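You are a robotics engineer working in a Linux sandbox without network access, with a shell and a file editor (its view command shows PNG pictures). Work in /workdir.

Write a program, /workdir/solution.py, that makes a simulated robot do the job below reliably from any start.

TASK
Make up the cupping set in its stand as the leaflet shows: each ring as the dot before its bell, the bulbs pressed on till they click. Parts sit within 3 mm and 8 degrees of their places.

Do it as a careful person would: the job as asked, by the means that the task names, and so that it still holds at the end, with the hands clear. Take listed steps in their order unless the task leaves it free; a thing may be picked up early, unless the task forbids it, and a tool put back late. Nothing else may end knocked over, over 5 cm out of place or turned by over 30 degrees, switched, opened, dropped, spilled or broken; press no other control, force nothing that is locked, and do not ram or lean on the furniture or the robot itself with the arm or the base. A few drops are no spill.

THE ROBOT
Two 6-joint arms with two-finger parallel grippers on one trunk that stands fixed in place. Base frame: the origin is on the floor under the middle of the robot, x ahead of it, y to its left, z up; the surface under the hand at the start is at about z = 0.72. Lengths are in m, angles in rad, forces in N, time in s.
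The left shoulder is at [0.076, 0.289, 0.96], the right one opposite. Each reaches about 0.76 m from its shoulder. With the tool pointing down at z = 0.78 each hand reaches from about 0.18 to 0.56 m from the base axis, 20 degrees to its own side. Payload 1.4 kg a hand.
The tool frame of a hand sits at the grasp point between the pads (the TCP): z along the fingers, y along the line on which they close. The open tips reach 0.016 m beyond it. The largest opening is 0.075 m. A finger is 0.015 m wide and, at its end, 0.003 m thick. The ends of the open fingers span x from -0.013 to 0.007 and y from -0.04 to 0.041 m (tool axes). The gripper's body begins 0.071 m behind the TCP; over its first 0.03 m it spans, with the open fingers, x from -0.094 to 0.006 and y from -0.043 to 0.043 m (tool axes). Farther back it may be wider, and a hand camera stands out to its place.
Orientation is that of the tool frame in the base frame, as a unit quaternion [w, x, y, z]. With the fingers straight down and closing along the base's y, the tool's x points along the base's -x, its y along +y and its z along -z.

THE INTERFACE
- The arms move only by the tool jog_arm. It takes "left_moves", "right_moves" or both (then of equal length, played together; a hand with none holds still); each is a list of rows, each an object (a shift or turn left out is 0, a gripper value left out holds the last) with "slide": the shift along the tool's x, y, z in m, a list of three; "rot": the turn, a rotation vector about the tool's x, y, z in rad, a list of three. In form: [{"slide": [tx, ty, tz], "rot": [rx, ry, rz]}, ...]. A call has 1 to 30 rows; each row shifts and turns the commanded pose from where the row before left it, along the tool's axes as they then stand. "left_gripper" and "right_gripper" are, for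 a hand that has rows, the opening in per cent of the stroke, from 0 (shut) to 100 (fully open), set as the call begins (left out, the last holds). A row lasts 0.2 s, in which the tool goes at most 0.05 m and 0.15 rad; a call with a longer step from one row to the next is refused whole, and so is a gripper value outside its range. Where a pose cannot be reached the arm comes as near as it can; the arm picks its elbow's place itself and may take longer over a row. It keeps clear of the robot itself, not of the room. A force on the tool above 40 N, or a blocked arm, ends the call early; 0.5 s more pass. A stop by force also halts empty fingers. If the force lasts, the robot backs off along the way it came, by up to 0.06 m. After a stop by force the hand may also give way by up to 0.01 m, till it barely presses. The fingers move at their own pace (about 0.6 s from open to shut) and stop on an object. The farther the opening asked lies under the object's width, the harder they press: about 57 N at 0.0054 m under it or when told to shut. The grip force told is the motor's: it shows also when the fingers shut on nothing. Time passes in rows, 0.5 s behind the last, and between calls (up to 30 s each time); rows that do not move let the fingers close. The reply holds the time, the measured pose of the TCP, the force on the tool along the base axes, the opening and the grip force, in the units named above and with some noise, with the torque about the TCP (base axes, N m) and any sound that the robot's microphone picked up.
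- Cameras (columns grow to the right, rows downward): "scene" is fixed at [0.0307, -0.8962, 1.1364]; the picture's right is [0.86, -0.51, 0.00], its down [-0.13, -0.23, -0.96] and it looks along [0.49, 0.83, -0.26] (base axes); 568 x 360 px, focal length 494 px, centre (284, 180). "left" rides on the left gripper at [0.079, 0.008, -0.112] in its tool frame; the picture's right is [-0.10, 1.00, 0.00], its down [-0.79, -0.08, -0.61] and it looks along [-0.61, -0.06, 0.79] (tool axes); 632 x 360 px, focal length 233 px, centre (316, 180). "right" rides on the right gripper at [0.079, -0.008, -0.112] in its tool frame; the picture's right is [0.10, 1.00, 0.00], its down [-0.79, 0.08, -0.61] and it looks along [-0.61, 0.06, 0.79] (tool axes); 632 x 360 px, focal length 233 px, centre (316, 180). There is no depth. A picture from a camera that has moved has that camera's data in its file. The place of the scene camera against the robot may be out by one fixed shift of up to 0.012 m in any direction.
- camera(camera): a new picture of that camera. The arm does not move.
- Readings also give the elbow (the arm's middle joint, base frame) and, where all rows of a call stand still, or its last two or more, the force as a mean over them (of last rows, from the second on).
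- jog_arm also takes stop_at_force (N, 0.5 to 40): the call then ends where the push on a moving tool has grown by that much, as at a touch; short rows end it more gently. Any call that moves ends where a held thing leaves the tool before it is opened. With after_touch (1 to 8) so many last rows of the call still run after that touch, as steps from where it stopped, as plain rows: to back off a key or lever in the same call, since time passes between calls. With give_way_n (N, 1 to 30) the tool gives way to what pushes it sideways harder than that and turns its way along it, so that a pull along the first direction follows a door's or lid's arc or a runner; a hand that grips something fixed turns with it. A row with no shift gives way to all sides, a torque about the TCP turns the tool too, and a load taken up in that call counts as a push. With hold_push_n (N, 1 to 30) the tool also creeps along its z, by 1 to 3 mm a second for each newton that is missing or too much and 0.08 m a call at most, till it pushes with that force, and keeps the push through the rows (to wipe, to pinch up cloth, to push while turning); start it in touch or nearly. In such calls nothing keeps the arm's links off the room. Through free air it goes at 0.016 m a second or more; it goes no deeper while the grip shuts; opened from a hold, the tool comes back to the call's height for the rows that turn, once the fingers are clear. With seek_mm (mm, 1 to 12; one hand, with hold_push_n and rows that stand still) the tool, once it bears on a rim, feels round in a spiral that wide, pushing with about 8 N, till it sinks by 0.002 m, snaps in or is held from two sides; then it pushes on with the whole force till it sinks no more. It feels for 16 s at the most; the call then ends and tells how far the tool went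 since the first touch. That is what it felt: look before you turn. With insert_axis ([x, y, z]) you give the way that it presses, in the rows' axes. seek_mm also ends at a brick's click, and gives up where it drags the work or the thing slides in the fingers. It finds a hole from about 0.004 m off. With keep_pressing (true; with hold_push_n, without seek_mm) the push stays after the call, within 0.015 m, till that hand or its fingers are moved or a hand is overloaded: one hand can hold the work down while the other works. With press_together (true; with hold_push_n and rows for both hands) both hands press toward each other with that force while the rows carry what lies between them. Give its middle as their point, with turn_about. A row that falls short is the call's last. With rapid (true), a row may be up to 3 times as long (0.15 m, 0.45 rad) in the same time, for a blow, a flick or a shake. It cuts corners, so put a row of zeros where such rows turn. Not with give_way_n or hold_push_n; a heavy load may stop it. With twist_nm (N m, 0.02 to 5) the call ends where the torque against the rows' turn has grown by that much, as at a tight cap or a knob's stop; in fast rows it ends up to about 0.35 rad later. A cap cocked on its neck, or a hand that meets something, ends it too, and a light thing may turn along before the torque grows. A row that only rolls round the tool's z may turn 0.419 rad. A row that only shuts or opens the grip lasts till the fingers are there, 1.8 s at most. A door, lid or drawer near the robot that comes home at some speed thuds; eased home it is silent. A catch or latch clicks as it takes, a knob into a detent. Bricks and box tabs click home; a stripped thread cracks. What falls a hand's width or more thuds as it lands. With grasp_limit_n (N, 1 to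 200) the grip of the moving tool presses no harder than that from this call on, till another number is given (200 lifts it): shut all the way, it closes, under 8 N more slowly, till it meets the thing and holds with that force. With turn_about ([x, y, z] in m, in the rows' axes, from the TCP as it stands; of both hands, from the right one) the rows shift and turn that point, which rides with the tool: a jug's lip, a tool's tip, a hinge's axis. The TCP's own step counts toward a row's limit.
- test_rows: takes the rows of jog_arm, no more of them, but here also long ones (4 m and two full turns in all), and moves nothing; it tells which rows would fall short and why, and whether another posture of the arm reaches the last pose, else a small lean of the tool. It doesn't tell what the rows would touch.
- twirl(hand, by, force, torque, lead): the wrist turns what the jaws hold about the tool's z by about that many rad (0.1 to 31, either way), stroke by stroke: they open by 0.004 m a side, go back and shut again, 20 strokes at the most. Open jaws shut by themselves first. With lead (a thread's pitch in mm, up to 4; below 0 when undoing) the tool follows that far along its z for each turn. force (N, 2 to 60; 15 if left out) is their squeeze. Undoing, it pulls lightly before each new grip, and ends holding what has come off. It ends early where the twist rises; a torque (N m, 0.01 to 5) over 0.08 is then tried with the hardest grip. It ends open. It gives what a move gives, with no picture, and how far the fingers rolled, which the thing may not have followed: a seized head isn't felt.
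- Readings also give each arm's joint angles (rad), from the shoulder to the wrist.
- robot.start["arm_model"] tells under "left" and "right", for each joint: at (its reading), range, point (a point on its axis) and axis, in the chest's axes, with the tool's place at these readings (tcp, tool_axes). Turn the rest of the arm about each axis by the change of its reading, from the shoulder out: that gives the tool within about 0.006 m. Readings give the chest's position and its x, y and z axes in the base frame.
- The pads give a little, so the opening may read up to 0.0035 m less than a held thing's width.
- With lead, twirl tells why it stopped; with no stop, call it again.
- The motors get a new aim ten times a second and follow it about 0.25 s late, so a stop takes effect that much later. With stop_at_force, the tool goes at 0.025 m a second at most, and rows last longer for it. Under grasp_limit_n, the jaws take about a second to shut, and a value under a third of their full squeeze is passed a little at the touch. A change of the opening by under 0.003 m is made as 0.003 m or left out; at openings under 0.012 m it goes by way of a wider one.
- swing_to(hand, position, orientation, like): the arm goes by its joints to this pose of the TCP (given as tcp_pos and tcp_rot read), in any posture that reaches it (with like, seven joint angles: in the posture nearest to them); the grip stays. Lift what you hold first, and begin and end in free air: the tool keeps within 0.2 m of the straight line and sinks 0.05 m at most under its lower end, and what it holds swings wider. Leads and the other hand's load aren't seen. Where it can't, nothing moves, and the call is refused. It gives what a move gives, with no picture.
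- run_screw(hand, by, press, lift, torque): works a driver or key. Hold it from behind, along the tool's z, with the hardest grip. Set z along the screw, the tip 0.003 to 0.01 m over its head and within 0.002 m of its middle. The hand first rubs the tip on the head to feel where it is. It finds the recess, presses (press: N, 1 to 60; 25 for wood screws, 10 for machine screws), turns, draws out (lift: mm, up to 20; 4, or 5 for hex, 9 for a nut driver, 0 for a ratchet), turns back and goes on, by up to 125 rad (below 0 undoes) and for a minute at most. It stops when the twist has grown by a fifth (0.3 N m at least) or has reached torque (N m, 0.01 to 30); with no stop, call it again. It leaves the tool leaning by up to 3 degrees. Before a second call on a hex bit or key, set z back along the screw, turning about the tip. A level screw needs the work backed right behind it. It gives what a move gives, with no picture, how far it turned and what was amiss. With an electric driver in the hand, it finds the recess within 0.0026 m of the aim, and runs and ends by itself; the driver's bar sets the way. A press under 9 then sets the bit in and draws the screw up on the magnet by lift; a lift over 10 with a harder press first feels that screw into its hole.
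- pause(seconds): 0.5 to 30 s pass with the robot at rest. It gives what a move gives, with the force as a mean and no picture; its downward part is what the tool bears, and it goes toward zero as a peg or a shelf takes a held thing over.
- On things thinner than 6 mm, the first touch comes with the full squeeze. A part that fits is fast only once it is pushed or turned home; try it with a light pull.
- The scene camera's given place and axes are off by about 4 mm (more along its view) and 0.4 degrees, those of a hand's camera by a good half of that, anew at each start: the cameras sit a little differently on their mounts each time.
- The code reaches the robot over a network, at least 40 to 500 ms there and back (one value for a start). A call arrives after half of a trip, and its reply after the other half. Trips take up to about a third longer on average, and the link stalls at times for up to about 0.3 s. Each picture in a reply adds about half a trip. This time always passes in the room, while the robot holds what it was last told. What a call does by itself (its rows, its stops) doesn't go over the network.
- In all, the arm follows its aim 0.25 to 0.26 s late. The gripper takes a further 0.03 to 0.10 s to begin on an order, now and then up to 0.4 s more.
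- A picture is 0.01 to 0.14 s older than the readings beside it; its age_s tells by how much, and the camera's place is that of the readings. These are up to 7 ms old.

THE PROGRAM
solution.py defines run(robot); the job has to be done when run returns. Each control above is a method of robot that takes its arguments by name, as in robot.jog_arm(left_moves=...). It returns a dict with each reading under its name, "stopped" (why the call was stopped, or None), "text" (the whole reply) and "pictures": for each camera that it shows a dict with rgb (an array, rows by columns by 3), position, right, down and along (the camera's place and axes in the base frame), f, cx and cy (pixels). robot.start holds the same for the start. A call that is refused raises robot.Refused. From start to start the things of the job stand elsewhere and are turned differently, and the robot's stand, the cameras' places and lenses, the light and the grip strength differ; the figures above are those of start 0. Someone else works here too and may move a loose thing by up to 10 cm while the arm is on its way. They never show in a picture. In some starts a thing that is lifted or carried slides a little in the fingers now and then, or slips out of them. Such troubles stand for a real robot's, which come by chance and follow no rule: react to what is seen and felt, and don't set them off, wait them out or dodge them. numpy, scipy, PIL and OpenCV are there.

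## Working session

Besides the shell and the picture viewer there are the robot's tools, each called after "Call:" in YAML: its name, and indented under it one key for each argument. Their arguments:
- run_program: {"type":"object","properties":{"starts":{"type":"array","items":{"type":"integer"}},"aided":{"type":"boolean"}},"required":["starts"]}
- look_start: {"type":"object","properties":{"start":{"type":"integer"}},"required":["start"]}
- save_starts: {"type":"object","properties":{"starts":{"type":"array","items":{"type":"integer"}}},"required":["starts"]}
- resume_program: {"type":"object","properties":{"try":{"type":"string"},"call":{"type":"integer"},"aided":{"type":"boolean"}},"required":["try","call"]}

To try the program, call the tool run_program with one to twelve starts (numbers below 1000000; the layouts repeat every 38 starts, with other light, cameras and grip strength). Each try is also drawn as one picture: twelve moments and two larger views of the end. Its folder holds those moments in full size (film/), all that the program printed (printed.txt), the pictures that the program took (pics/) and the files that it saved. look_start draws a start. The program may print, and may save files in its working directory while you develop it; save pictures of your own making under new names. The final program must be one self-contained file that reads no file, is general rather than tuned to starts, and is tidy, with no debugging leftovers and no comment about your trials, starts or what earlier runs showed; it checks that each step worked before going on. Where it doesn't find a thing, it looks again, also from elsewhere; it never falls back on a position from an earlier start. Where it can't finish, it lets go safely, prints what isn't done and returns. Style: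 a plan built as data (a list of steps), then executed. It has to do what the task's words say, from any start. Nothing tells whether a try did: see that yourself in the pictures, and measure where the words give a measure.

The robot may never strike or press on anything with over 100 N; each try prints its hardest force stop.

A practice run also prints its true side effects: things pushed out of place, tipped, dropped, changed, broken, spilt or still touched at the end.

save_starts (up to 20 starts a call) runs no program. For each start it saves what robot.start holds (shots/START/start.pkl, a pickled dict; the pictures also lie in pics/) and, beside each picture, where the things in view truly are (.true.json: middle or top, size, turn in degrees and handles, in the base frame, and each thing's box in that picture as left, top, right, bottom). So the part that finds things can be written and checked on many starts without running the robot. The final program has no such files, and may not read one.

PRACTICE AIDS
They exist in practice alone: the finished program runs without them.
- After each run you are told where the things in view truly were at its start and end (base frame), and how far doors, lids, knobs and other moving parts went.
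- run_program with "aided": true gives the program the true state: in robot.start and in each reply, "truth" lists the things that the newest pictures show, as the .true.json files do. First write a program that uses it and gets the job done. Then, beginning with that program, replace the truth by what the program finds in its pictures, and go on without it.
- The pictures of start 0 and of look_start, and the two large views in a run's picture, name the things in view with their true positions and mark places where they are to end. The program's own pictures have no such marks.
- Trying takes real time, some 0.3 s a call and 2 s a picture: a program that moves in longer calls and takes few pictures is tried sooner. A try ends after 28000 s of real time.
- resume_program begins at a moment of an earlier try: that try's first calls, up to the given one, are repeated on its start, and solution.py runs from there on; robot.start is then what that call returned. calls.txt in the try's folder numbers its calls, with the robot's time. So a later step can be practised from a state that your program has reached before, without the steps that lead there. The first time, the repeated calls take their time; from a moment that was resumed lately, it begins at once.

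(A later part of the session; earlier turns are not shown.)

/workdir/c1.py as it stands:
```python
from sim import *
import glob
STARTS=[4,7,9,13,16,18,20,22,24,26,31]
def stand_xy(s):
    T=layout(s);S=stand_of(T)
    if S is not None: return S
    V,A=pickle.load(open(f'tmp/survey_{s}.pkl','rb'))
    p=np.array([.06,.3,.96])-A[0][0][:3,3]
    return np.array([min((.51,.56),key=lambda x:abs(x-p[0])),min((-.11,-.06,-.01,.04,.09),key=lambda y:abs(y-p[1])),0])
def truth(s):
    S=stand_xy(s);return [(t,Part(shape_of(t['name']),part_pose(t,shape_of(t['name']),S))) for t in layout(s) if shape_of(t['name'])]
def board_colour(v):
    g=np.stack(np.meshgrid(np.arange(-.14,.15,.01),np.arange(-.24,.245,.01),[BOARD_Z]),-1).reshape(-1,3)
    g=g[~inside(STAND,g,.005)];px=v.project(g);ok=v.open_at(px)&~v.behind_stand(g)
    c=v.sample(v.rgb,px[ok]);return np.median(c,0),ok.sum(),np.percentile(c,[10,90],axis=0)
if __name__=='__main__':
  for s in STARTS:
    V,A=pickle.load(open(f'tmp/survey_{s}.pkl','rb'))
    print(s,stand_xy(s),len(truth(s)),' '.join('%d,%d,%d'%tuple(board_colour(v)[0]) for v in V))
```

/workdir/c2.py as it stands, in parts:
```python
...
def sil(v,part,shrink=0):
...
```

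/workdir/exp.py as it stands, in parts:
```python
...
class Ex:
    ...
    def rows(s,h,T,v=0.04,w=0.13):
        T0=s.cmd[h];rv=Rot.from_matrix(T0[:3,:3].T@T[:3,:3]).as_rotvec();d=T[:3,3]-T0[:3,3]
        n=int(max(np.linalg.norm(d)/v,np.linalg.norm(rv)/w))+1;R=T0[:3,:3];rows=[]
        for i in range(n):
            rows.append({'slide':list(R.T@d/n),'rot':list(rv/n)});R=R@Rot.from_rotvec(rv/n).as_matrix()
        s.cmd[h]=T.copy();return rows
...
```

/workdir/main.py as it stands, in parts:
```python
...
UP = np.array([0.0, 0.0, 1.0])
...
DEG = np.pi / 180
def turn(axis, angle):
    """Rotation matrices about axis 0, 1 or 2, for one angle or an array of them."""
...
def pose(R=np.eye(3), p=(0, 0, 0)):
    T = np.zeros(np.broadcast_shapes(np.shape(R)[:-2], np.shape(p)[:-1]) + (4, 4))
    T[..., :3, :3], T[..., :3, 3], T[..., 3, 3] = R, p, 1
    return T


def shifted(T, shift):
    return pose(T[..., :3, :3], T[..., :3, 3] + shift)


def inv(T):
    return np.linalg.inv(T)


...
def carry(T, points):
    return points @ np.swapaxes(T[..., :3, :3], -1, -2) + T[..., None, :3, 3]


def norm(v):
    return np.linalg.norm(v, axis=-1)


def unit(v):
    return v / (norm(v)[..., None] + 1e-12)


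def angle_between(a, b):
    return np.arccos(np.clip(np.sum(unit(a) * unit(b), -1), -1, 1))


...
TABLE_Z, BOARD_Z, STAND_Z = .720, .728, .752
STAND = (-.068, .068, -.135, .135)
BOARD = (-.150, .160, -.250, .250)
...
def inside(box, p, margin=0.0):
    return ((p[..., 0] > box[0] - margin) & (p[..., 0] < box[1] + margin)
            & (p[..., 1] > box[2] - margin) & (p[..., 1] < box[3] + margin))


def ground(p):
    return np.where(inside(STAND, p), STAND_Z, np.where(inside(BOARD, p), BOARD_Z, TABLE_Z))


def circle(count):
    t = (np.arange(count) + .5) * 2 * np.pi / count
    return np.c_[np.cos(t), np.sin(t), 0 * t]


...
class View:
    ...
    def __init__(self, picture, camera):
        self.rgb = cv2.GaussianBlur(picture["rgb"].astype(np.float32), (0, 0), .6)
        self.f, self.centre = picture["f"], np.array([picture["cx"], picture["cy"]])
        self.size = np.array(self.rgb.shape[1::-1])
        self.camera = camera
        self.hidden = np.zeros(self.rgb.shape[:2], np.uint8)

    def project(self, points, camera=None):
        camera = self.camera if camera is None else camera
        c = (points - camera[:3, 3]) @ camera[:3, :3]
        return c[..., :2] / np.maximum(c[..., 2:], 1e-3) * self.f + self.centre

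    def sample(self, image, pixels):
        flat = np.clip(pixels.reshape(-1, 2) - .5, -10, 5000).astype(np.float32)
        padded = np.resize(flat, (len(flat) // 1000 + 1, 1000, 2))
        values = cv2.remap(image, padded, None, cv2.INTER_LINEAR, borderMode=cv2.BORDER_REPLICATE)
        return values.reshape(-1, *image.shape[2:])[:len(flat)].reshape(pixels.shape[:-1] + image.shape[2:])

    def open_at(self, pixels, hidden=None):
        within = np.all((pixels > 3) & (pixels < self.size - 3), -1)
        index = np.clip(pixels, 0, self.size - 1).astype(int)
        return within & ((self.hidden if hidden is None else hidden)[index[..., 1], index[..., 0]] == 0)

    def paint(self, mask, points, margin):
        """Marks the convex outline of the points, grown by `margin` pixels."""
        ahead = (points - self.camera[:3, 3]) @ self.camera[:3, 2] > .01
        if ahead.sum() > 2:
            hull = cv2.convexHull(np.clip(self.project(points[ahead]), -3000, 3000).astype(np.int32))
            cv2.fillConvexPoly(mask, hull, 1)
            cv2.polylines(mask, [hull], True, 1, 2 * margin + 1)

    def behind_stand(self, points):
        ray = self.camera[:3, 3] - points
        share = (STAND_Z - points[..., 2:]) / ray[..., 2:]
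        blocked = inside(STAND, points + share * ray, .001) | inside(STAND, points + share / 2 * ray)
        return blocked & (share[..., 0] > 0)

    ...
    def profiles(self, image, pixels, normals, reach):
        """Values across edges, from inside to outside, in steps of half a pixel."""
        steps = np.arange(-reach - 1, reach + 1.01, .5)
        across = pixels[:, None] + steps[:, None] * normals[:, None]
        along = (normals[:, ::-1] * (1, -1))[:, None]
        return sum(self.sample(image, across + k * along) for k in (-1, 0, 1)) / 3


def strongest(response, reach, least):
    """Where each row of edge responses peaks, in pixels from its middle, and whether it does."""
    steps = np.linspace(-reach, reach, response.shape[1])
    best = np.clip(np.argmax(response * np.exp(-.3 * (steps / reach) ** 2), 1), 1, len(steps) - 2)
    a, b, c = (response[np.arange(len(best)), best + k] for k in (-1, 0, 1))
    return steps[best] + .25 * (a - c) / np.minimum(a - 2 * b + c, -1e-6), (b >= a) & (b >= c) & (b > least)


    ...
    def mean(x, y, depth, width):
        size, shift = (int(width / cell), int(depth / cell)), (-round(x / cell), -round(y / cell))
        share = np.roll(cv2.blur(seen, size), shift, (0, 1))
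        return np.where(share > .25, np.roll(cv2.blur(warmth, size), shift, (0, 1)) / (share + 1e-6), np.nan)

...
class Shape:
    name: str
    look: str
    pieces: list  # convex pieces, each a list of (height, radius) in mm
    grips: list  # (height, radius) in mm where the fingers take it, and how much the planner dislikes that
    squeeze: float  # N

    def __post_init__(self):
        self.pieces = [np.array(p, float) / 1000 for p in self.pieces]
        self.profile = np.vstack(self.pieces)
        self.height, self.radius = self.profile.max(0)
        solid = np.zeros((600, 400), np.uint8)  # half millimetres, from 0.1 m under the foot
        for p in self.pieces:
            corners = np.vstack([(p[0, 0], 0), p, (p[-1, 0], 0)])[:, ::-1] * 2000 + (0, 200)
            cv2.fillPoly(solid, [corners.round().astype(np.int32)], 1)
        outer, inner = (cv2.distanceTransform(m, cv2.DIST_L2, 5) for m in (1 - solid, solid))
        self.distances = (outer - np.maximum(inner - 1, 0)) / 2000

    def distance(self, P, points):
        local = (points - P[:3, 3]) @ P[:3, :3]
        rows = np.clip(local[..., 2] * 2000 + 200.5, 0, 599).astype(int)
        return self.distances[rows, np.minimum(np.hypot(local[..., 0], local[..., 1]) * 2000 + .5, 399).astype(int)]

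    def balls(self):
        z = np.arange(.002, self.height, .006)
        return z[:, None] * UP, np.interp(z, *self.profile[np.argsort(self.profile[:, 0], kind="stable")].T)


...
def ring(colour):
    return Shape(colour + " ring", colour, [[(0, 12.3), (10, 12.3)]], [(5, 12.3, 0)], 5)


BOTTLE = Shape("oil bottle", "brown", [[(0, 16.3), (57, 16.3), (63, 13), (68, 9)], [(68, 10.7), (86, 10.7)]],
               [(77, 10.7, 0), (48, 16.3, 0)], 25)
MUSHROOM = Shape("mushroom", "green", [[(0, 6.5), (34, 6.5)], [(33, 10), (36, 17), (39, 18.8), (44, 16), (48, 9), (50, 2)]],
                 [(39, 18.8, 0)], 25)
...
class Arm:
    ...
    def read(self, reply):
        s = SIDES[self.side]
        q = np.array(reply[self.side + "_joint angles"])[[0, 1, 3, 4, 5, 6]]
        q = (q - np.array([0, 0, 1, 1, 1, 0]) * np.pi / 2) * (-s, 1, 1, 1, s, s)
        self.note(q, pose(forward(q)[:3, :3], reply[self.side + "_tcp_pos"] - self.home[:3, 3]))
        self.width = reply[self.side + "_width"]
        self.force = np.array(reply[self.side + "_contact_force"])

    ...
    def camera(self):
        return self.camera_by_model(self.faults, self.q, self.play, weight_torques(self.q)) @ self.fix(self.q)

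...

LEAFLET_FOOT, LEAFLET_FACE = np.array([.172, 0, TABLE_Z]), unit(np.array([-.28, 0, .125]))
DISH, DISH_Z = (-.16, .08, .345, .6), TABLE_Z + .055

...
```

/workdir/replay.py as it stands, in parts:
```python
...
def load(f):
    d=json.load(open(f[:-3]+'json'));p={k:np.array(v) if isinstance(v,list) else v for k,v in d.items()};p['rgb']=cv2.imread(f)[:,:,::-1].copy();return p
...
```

View /workdir/tmp/a.png

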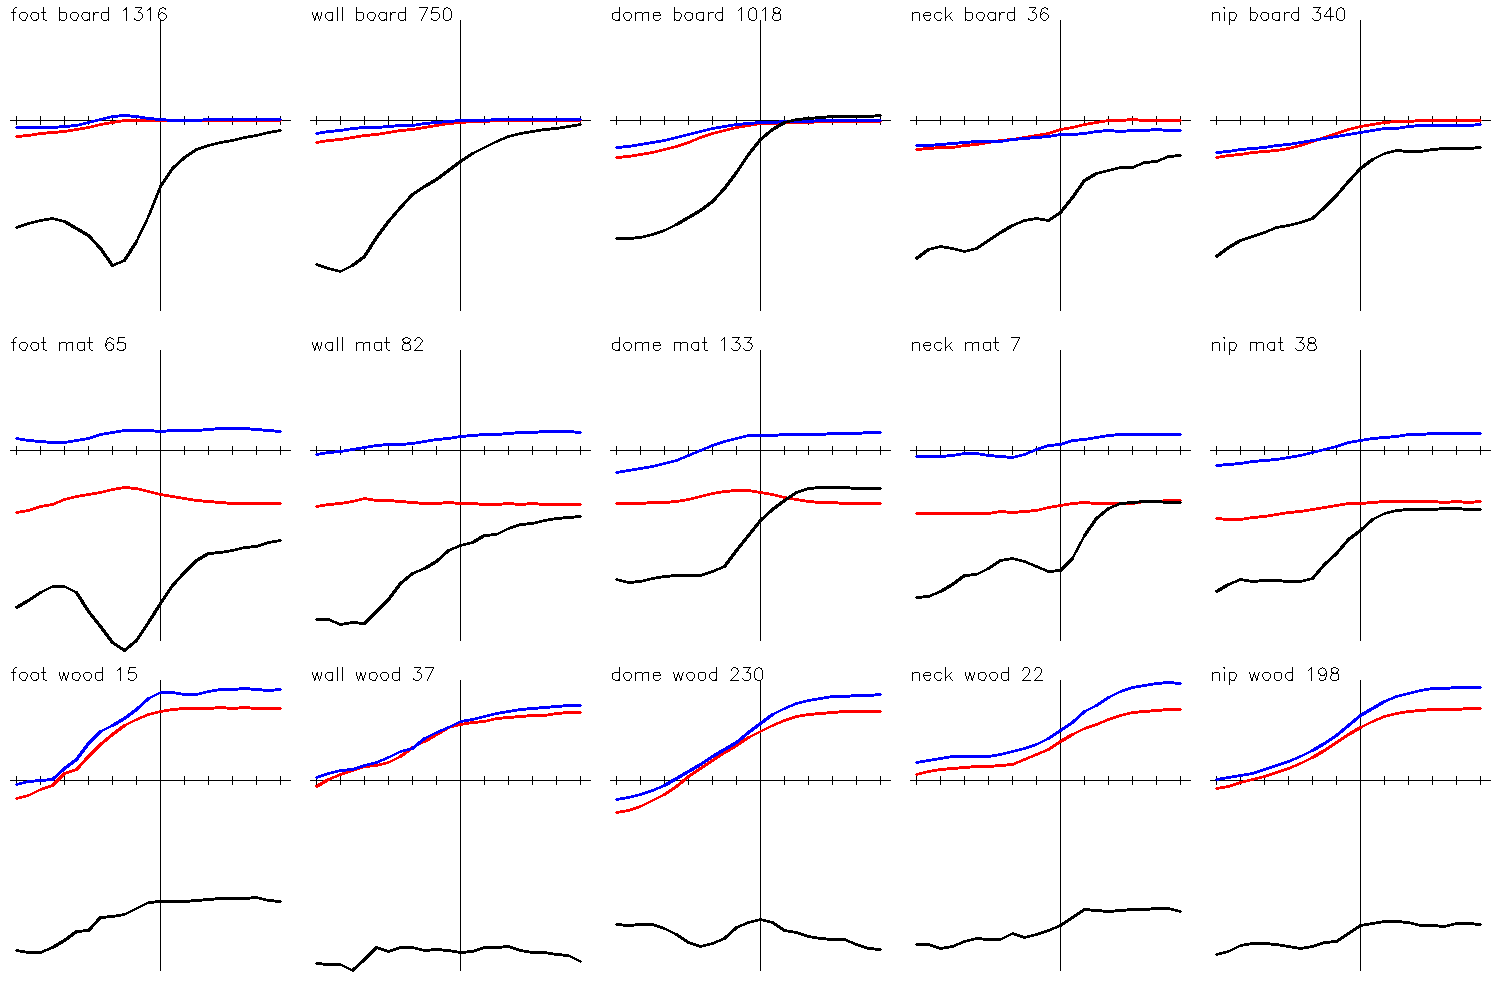

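```bash
cd /workdir
python3 - <<'E'
import re
p='/workdir/src/c_parts.py';s=open(p).read()
s=s.replace('''    squeeze: float  # N

    def __post_init__(self):
        self.pieces = [np.array(p, float) / 1000 for p in self.pieces]
''','''    squeeze: float  # N
    bore: float = 0.0  # radius of a hole right through it
    blank: tuple = ()  # ranges of height that don't have its look

    def __post_init__(self):
        self.pieces = [np.array(p, float) / 1000 for p in self.pieces]
        self.skins = [(p[:, None, 1:] * circle(40) + p[:, None, :1] * UP).reshape(-1, 3) for p in self.pieces]
        self.skin = np.vstack(self.skins)
''')
s=s.replace('''[(5, 12.3, 0)], 5)''','''[(5, 12.3, 0)], 5, bore=.0083)''')
s=s.replace('''[(77, 10.7, 0), (48, 16.3, 0)], 25)''','''[(77, 10.7, 0), (48, 16.3, 0)], 25, blank=((.012, .050), (.067, .1)))''')
s=s.replace('Shape("mushroom", "green"','Shape("mushroom", "jade"')
open(p,'w').write(s)
p='/workdir/src/b_pic.py';s=open(p).read()
s=s.replace('''        self.hidden = np.zeros(self.rgb.shape[:2], np.uint8)
''','''        self.hidden = np.zeros(self.rgb.shape[:2], np.uint8)
        self.white, self.maps = None, {}
''')
open(p,'w').write(s)
E
cat > src/c_sight.py <<'E'
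# ---------------------------------------------------------------- seeing the parts

# Colours as log(red / green), log(green / blue) and log(brightness), each against the board's.
PALETTE = {
    "pale": [(0, 0, 0), (.02, .03, -.4), (0, -.03, -.15), (-.07, -.08, .25), (-.03, -.06, .1), (.03, .04, -1)],
    "mat": [(-.13, .04, -.15), (-.17, .08, -.7), (-.07, .03, -.3)],
    "wood": [(.18, .2, -.1), (.23, .3, -.6), (.1, .14, 0), (.15, .42, .1)],
    "dark": [(-.02, -.08, -1.9)],
    "glass": [(-.09, -.06, -.3), (-.16, -.04, -.4), (-.08, -.06, -.7)],
    "pink": [(.33, -.13, -.2), (.37, -.07, -.8), (.2, -.14, .05)],
    "brown": [(.36, .27, -1.3), (.2, .1, -1.6), (.45, .4, -1.2)],
    "jade": [(-.35, .18, -.35), (-.29, .2, -1.1)],
    "yellow": [(.05, .6, -.2), (.12, .95, -.7), (.05, .55, -1)],
    "green": [(-.5, .33, -.8), (-.7, .55, -1.2), (-.42, .33, -1.5)],
    "blue": [(-.42, -.52, -.7), (-.3, -.35, -1.2)],
    "purple": [(.25, -.62, -.8), (.12, -.38, -1.2)],
}
ALIKE = {"jade": ["green"], "green": ["jade"]}
BRIGHTNESS_WEIGHT = np.array([1, 1, .2], np.float32)
LEAFLET_FOOT, LEAFLET_FACE = np.array([.172, 0, TABLE_Z]), unit(np.array([-.28, 0, .125]))


def level_grid(box, step):
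    x, y = np.meshgrid(np.arange(box[0], box[1], step), np.arange(box[2], box[3], step), indexing="ij")
    points = np.stack([x, y, 0 * x], -1)
    points[..., 2] = ground(points)
    return points


def board_colour(view):
    points = level_grid(BOARD, .01).reshape(-1, 3)
    pixels = view.project(points)
    colours = view.sample(view.rgb, pixels)
    usable = view.open_at(pixels) & ~inside(STAND, points, .005) & ~view.behind_stand(points) & (colours.max(1) < 251)
    return np.median(colours[usable], 0) if usable.sum() > 150 else None


def colour_features(rgb, white):
    logs = (np.log(rgb + 5) - np.log(white + 5)).astype(np.float32)
    return np.stack([logs[..., 0] - logs[..., 1], logs[..., 1] - logs[..., 2], logs.mean(-1)], -1)


def colour_distances(features):
    weighted = features * BRIGHTNESS_WEIGHT
    return {look: np.sqrt(np.minimum.reduce([((weighted - np.float32(c) * BRIGHTNESS_WEIGHT) ** 2).sum(-1) for c in colours]))
            for look, colours in PALETTE.items()}


def evidence(view, look):
    """A picture that is 1 where the view clearly has this look and -1 where it clearly hasn't."""
    if not view.maps:
        distances = colour_distances(colour_features(view.rgb, view.white))
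        for name in PALETTE:
            own = [name] + ALIKE.get(name, [])
            near = np.minimum.reduce([distances[n] for n in own])
            far = np.minimum.reduce([d for n, d in distances.items() if n not in own])
            view.maps[name] = np.clip(2 * (far - near) / (far + near + .02), -1, 1)
        # Glass before wood looks pale, so pale counts as glass where nothing pale is behind.
        pale = np.zeros_like(view.hidden)
        view.paint(pale, level_grid(BOARD, .0099).reshape(-1, 3) * (1, 1, 0) + UP * BOARD_Z, 3)
        view.paint(pale, level_grid((0, .3, -.4, .4), .02).reshape(-1, 3)[:, [0, 1, 0]] * (.447, 1, 1) + LEAFLET_FOOT, 3)
        view.maps["glass"] = np.where(pale, view.maps["glass"], np.maximum(view.maps["glass"], view.maps["pale"] / 2))
    return view.maps[look]


def outline(shape, view, P):
    """Points on the outline of a part in a view, their pixels and the directions that cross it outwards."""
    def hull(skin):
        points = carry(P, skin)
        pixels = view.project(points)
        order = cv2.convexHull(pixels.astype(np.float32), returnPoints=False)[:, 0]
        return np.c_[skin[:, 2], points, pixels][np.r_[order, order[0]]]

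    def along(corners):
        way = np.r_[0, np.cumsum(norm(np.diff(corners[:, 4:], axis=0)))]
        count = int(np.clip(way[-1] / 3, 12, 80))
        at = ((np.arange(count) + .5) * way[-1] / count + np.array([[0], [-1], [1]])) % way[-1]
        here, before, after = np.stack([np.interp(at, way, c) for c in corners.T], -1)
        return np.c_[here, unit(after[:, 4:] - before[:, 4:])[:, ::-1] * (1, -1)]

    def outside(corners, edge):
        normals = unit(np.diff(corners[:, 4:], axis=0))[:, ::-1] * (1, -1)
        return (edge[:, 4:6] @ normals.T - np.sum(corners[1:, 4:] * normals, 1)).max(1)

    hulls, edges = [hull(skin) for skin in shape.skins], []
    for corners in hulls:
        edge = along(corners)
        for other in hulls:
            edge = edge if other is corners else edge[outside(other, edge) > 1.5]
        edges.append(edge)
    if shape.bore:
        mouths = [hull(shape.bore * circle(40) + z * UP) for z in (0, shape.height)]
        for corners, other in (mouths, mouths[::-1]):
            edge = along(corners)
            edges.append(edge[outside(other, edge) < -1.5] * (1, 1, 1, 1, 1, 1, -1, -1))
    edge = np.vstack(edges)
    for low, high in shape.blank:
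        edge = edge[(edge[:, 0] < low) | (edge[:, 0] > high)]
    return edge[:, 1:4], edge[:, 4:6], edge[:, 6:]


def scale_at(view, point):
    """Pixels per metre at this point; 0 if it is out of sight."""
    depth = (point - view.camera[:3, 3]) @ view.camera[:3, 2]
    return view.f / depth if depth > .05 and np.all(abs(view.project(point) - view.centre) < view.size / 2) else 0


def blueness(view):
    if "blueness" not in view.maps:
        evidence(view, "glass")
        view.maps["blueness"] = np.log(view.rgb + 10) @ np.float32((-1.6, 0, .6))
    return view.maps["blueness"]


def contrasts(shape, view, P, shifts, hidden=None):
    """For shifts of a part: the sum over its outline of how much it looks like an edge, and the share in sight."""
    points, _, normals = outline(shape, view, P)
    pixels = view.project(points + shifts[:, None])
    across = normals * scale_at(view, P[:3, 3] + P[:3, 2] * shape.height / 2) * .001
    seen = view.open_at(pixels, hidden) & ~view.behind_stand(points + .002 * UP)
    inner, outer = (5, 1.5) if shape.look == "glass" else (2, 2.5)
    inner, outer = pixels - inner * across, pixels + outer * across
    look = evidence(view, shape.look)
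    values = (view.sample(look, inner) - view.sample(look, outer)) / 2
    if shape.look == "glass":
        values = values / 2 + np.clip(view.sample(blueness(view), inner) - view.sample(blueness(view), outer), -.3, .3) / .6
    return (values * seen).mean(1), seen.mean(1)


def edge_offsets(shape, view, pixels, normals, reach, scale):
    """How far outside the predicted outline the part's edge shows, in pixels, and where it does."""
    if shape.look == "glass":
        half = int(np.clip(round(.004 * scale), 2, 12))
        values = view.profiles(blueness(view), pixels - GLASS_INSET * scale * normals, normals, reach + half / 2 - 1)
        sums = np.cumsum(np.pad(values, ((0, 0), (1, 0))), 1)
        boxes = (sums[:, half:] - sums[:, :-half]) / half
        return strongest(boxes[:, :-half - 1] - boxes[:, half + 1:], reach, .06)
    values = view.profiles(evidence(view, shape.look), pixels, normals, reach)
    offsets, found = strongest(values[:, :-4] - values[:, 4:], reach, .35)
    values = view.profiles(view.rgb, pixels + offsets[:, None] * normals, normals, 2)
    finer, sharp = strongest(norm(values[:, :-4] - values[:, 4:]), 2, 10)
    return offsets + finer * sharp, found


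GLASS_INSET = .0012
VIEW_BLUR = .0004  # how far the outline as a whole may be off in one view


def edge_equations(shape, view, P, reach, hidden):
    """Normal equations for the shift and turn of a part about its middle, from one view; and the edge counts."""
    middle = P[:3, 3] + P[:3, 2] * shape.height / 2
    scale = scale_at(view, middle)
    if not scale:
        return np.zeros((6, 6)), np.zeros(6), np.zeros(2)
    points, pixels, normals = outline(shape, view, P)
    seen = view.open_at(pixels, hidden)
    if not view.in_hand:
        seen &= ~view.behind_stand(points + .002 * UP)
    if seen.sum() < 6:
        return np.zeros((6, 6)), np.zeros(6), np.zeros(2)
    points, pixels, normals = points[seen], pixels[seen], normals[seen]
    offsets, found = edge_offsets(shape, view, pixels, normals, max(2, round(reach * scale)), scale)
    slopes = np.sum((view.project(points[:, None] + 1e-5 * np.eye(3)) - pixels[:, None]) * normals[:, None], 2) / 1e-5
    J = np.hstack([slopes, np.cross(points - middle, slopes), normals])
    spread = max(reach / 2.5, .001 if shape.look == "glass" else .0005) * scale + .3
    weights = found / (1 + (offsets / spread) ** 2) ** 2 / spread ** 2 / 2
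    H, b = J.T @ (J * weights[:, None]), J.T @ (weights * offsets)
    gain = H[:6, 6:] @ inv(H[6:, 6:] + np.eye(2) / (VIEW_BLUR * scale) ** 2)
    counts = np.sum(found & (abs(offsets) < spread)), len(offsets)
    return H[:6, :6] - gain @ H[6:, :6], b[:6] - gain @ b[6:], np.array(counts)


def moved(P, pivot, change):
    R = Rotation.from_rotvec(change[3:]).as_matrix()
    return pose(R @ P[:3, :3], R @ (P[:3, 3] - pivot) + pivot + change[:3])


def lowest_gap(shape, P):
    """The point of a part that is nearest to the ground, and its height over it."""
    points = carry(P, shape.skin)
    gaps = points[:, 2] - ground(points)
    return points[np.argmin(gaps)], gaps.min()


def fit_part(shape, start, sights, information, reaches, resting=False):
    """Fits a part's pose to its outline in (view, hidden) pairs.

    `information` tells how well the shift and turn about its middle are known at `start`. Returns the
    pose, the information on it, the number of edge points that fit and the number in sight."""
    P, total = start, np.zeros(6)
    for reach in reaches:
        middle = P[:3, 3] + P[:3, 2] * shape.height / 2
        H, b, counts = (sum(x) for x in zip(*[edge_equations(shape, v, P, reach, hidden) for v, hidden in sights]))
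        if resting:
            point, gap = lowest_gap(shape, P)
            J, weight = np.r_[UP, np.cross(point - middle, UP)], 1 / (.0005 ** 2 + gap ** 2)
            H, b = H + weight * np.outer(J, J), b - weight * J * gap
        change = np.linalg.solve(H + information, b - information @ total)
        P, total = moved(P, middle, change), total + change
    return P, H + information, *counts


def loose(shift, angle):
    return np.diag(np.repeat([shift, angle], 3) ** -2.0)


def resting_pose(shape, middle, R):
    P = pose(R, middle - R[:, 2] * shape.height / 2)
    under = carry(P, shape.skin)
    return shifted(P, UP * (ground(middle) - under[:, 2].min()))


def fit_resting(shape, start, sights, reaches=(.005, .004, .003, .002, .0015, .0015)):
    """Like fit_part, for a part that lies or stands on the ground; upright, if it is nearly so."""
    P, information, fitting, in_sight = fit_part(shape, start, sights, loose(.01, .3), reaches, True)
    if shape.bore and P[2, 2] < 0:
        P = P @ pose(turn(0, np.pi), UP * shape.height)
    if angle_between(P[:3, 2], UP) < max(5 * DEG, 2 * np.sqrt(np.diag(inv(information))[3:5].max())):
        upright = resting_pose(shape, P[:3, 3] + P[:3, 2] * shape.height / 2, np.eye(3))
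        return fit_part(shape, upright, sights, np.diag([1e4, 1e4, 1e10, 1e7, 1e7, 1e7]), reaches[-2:])
    return P, information, fitting, in_sight


SEARCHED = (-.33, .17, -.42, .345)
LYING = [turn(2, yaw) @ turn(1, tilt) for tilt in (75 * DEG, 100 * DEG) for yaw in np.arange(0, 360, 30) * DEG]
LEANING = [turn(2, yaw) @ turn(1, tilt) for tilt in (30 * DEG, 90 * DEG) for yaw in np.arange(0, 360, 60) * DEG]


def spots(look, views, box, heights, count):
    """Places at which most views show this look, the clearest first."""
    cell = .004
    points = level_grid(box, cell) + np.multiply.outer(heights, UP)[:, None, None]
    total, weight = np.zeros(points.shape[:-1]), np.full(points.shape[:-1], .7)
    for view in views:
        pixels = view.project(points)
        seen = view.open_at(pixels) & ~view.behind_stand(points)
        total += seen * view.sample(evidence(view, look), pixels)
        weight += seen
    scores = np.array([cv2.blur(np.maximum(layer + .3, 0), (5, 5)) for layer in total / weight]).max(0)
    found = []
    for _ in range(count):
        best = np.unravel_index(np.argmax(scores), scores.shape)
        if scores[best] < .15:
            break
        found.append(points[0][best])
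        scores[norm(points[0][..., :2] - found[-1][:2]) < .03] = 0
    return found


def best_views(views, point, count):
    useful = [v for v in views if scale_at(v, point) and v.open_at(v.project(point))]
    return sorted(useful, key=lambda v: norm(v.camera[:3, 3] - point))[:count]


def likeliest_poses(shape, spot, views, count=3):
    """Resting poses near the spot that match the views best."""
    shifts = level_grid((-.015, .016, -.015, .016), .003).reshape(-1, 3) * (1, 1, 0)
    tried = []
    for R in [np.eye(3)] + (LEANING if shape.bore else LYING):
        P = resting_pose(shape, spot, R)
        values, shares = (sum(x) for x in zip(*[contrasts(shape, v, P, shifts) for v in views]))
        scores = values / (shares + .5)
        tried.append((scores.max() + .05 * (R[2, 2] == 1), shifted(P, shifts[np.argmax(scores)])))
    return [P for _, P in sorted(tried, key=lambda t: -t[0])[:count]]


def clarity(shape, P, sights):
    """How clearly a part shows at this pose: 1 at best, 0 for not at all; and in how many views."""
    values, shares = (sum(x)[0] for x in zip(*[contrasts(shape, v, P, np.zeros((1, 3)), hidden) for v, hidden in sights]))
    return values / (shares + .3), shares


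E
python3 - <<'E'
p='/workdir/src/b_pic.py';s=open(p).read()
s=s.replace("self.white, self.maps = None, {}","self.white, self.maps, self.in_hand = None, {}, False")
open(p,'w').write(s)
p='/workdir/src/f_plan.py';s=open(p).read()
s=s.replace("LEAFLET_FOOT, LEAFLET_FACE = np.array([.172, 0, TABLE_Z]), unit(np.array([-.28, 0, .125]))\n","")
open(p,'w').write(s)
E
python3 build.py; cat > c6.py <<'E'
from c1 import *
import sys
def views_of(s):
    V,A=pickle.load(open(f'tmp/survey_{s}.pkl','rb'))
    for half in (V[:7],V[7:]):
        W=[w for w in map(board_colour,half) if w is not None]
        for v in half: v.white=np.median(W,0);v.maps={};v.in_hand=False
    return V
from main import board_colour
if __name__=='__main__':
    s=int(sys.argv[1]);V=views_of(s);rows=[]
    for k in map(int,sys.argv[2:]):
        v=V[k];t=time.time();evidence(v,'glass');print(time.time()-t)
        g=lambda *n:np.dstack([(evidence(v,x)*127+128).astype(np.uint8) for x in n])*(1-v.hidden[...,None])
        rows.append(np.hstack([cv2.imread(v.file),g('glass','jade','pink'),g('blue','yellow','brown')]))
    cv2.imwrite('tmp/a.png',np.vstack(rows))
E
rm -f tmp/a.png; python3 c6.py 7 0 3 5 11
```

```text
0.19807171821594238
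0.19034981727600098
0.18942642211914062
0.20185208320617676
```

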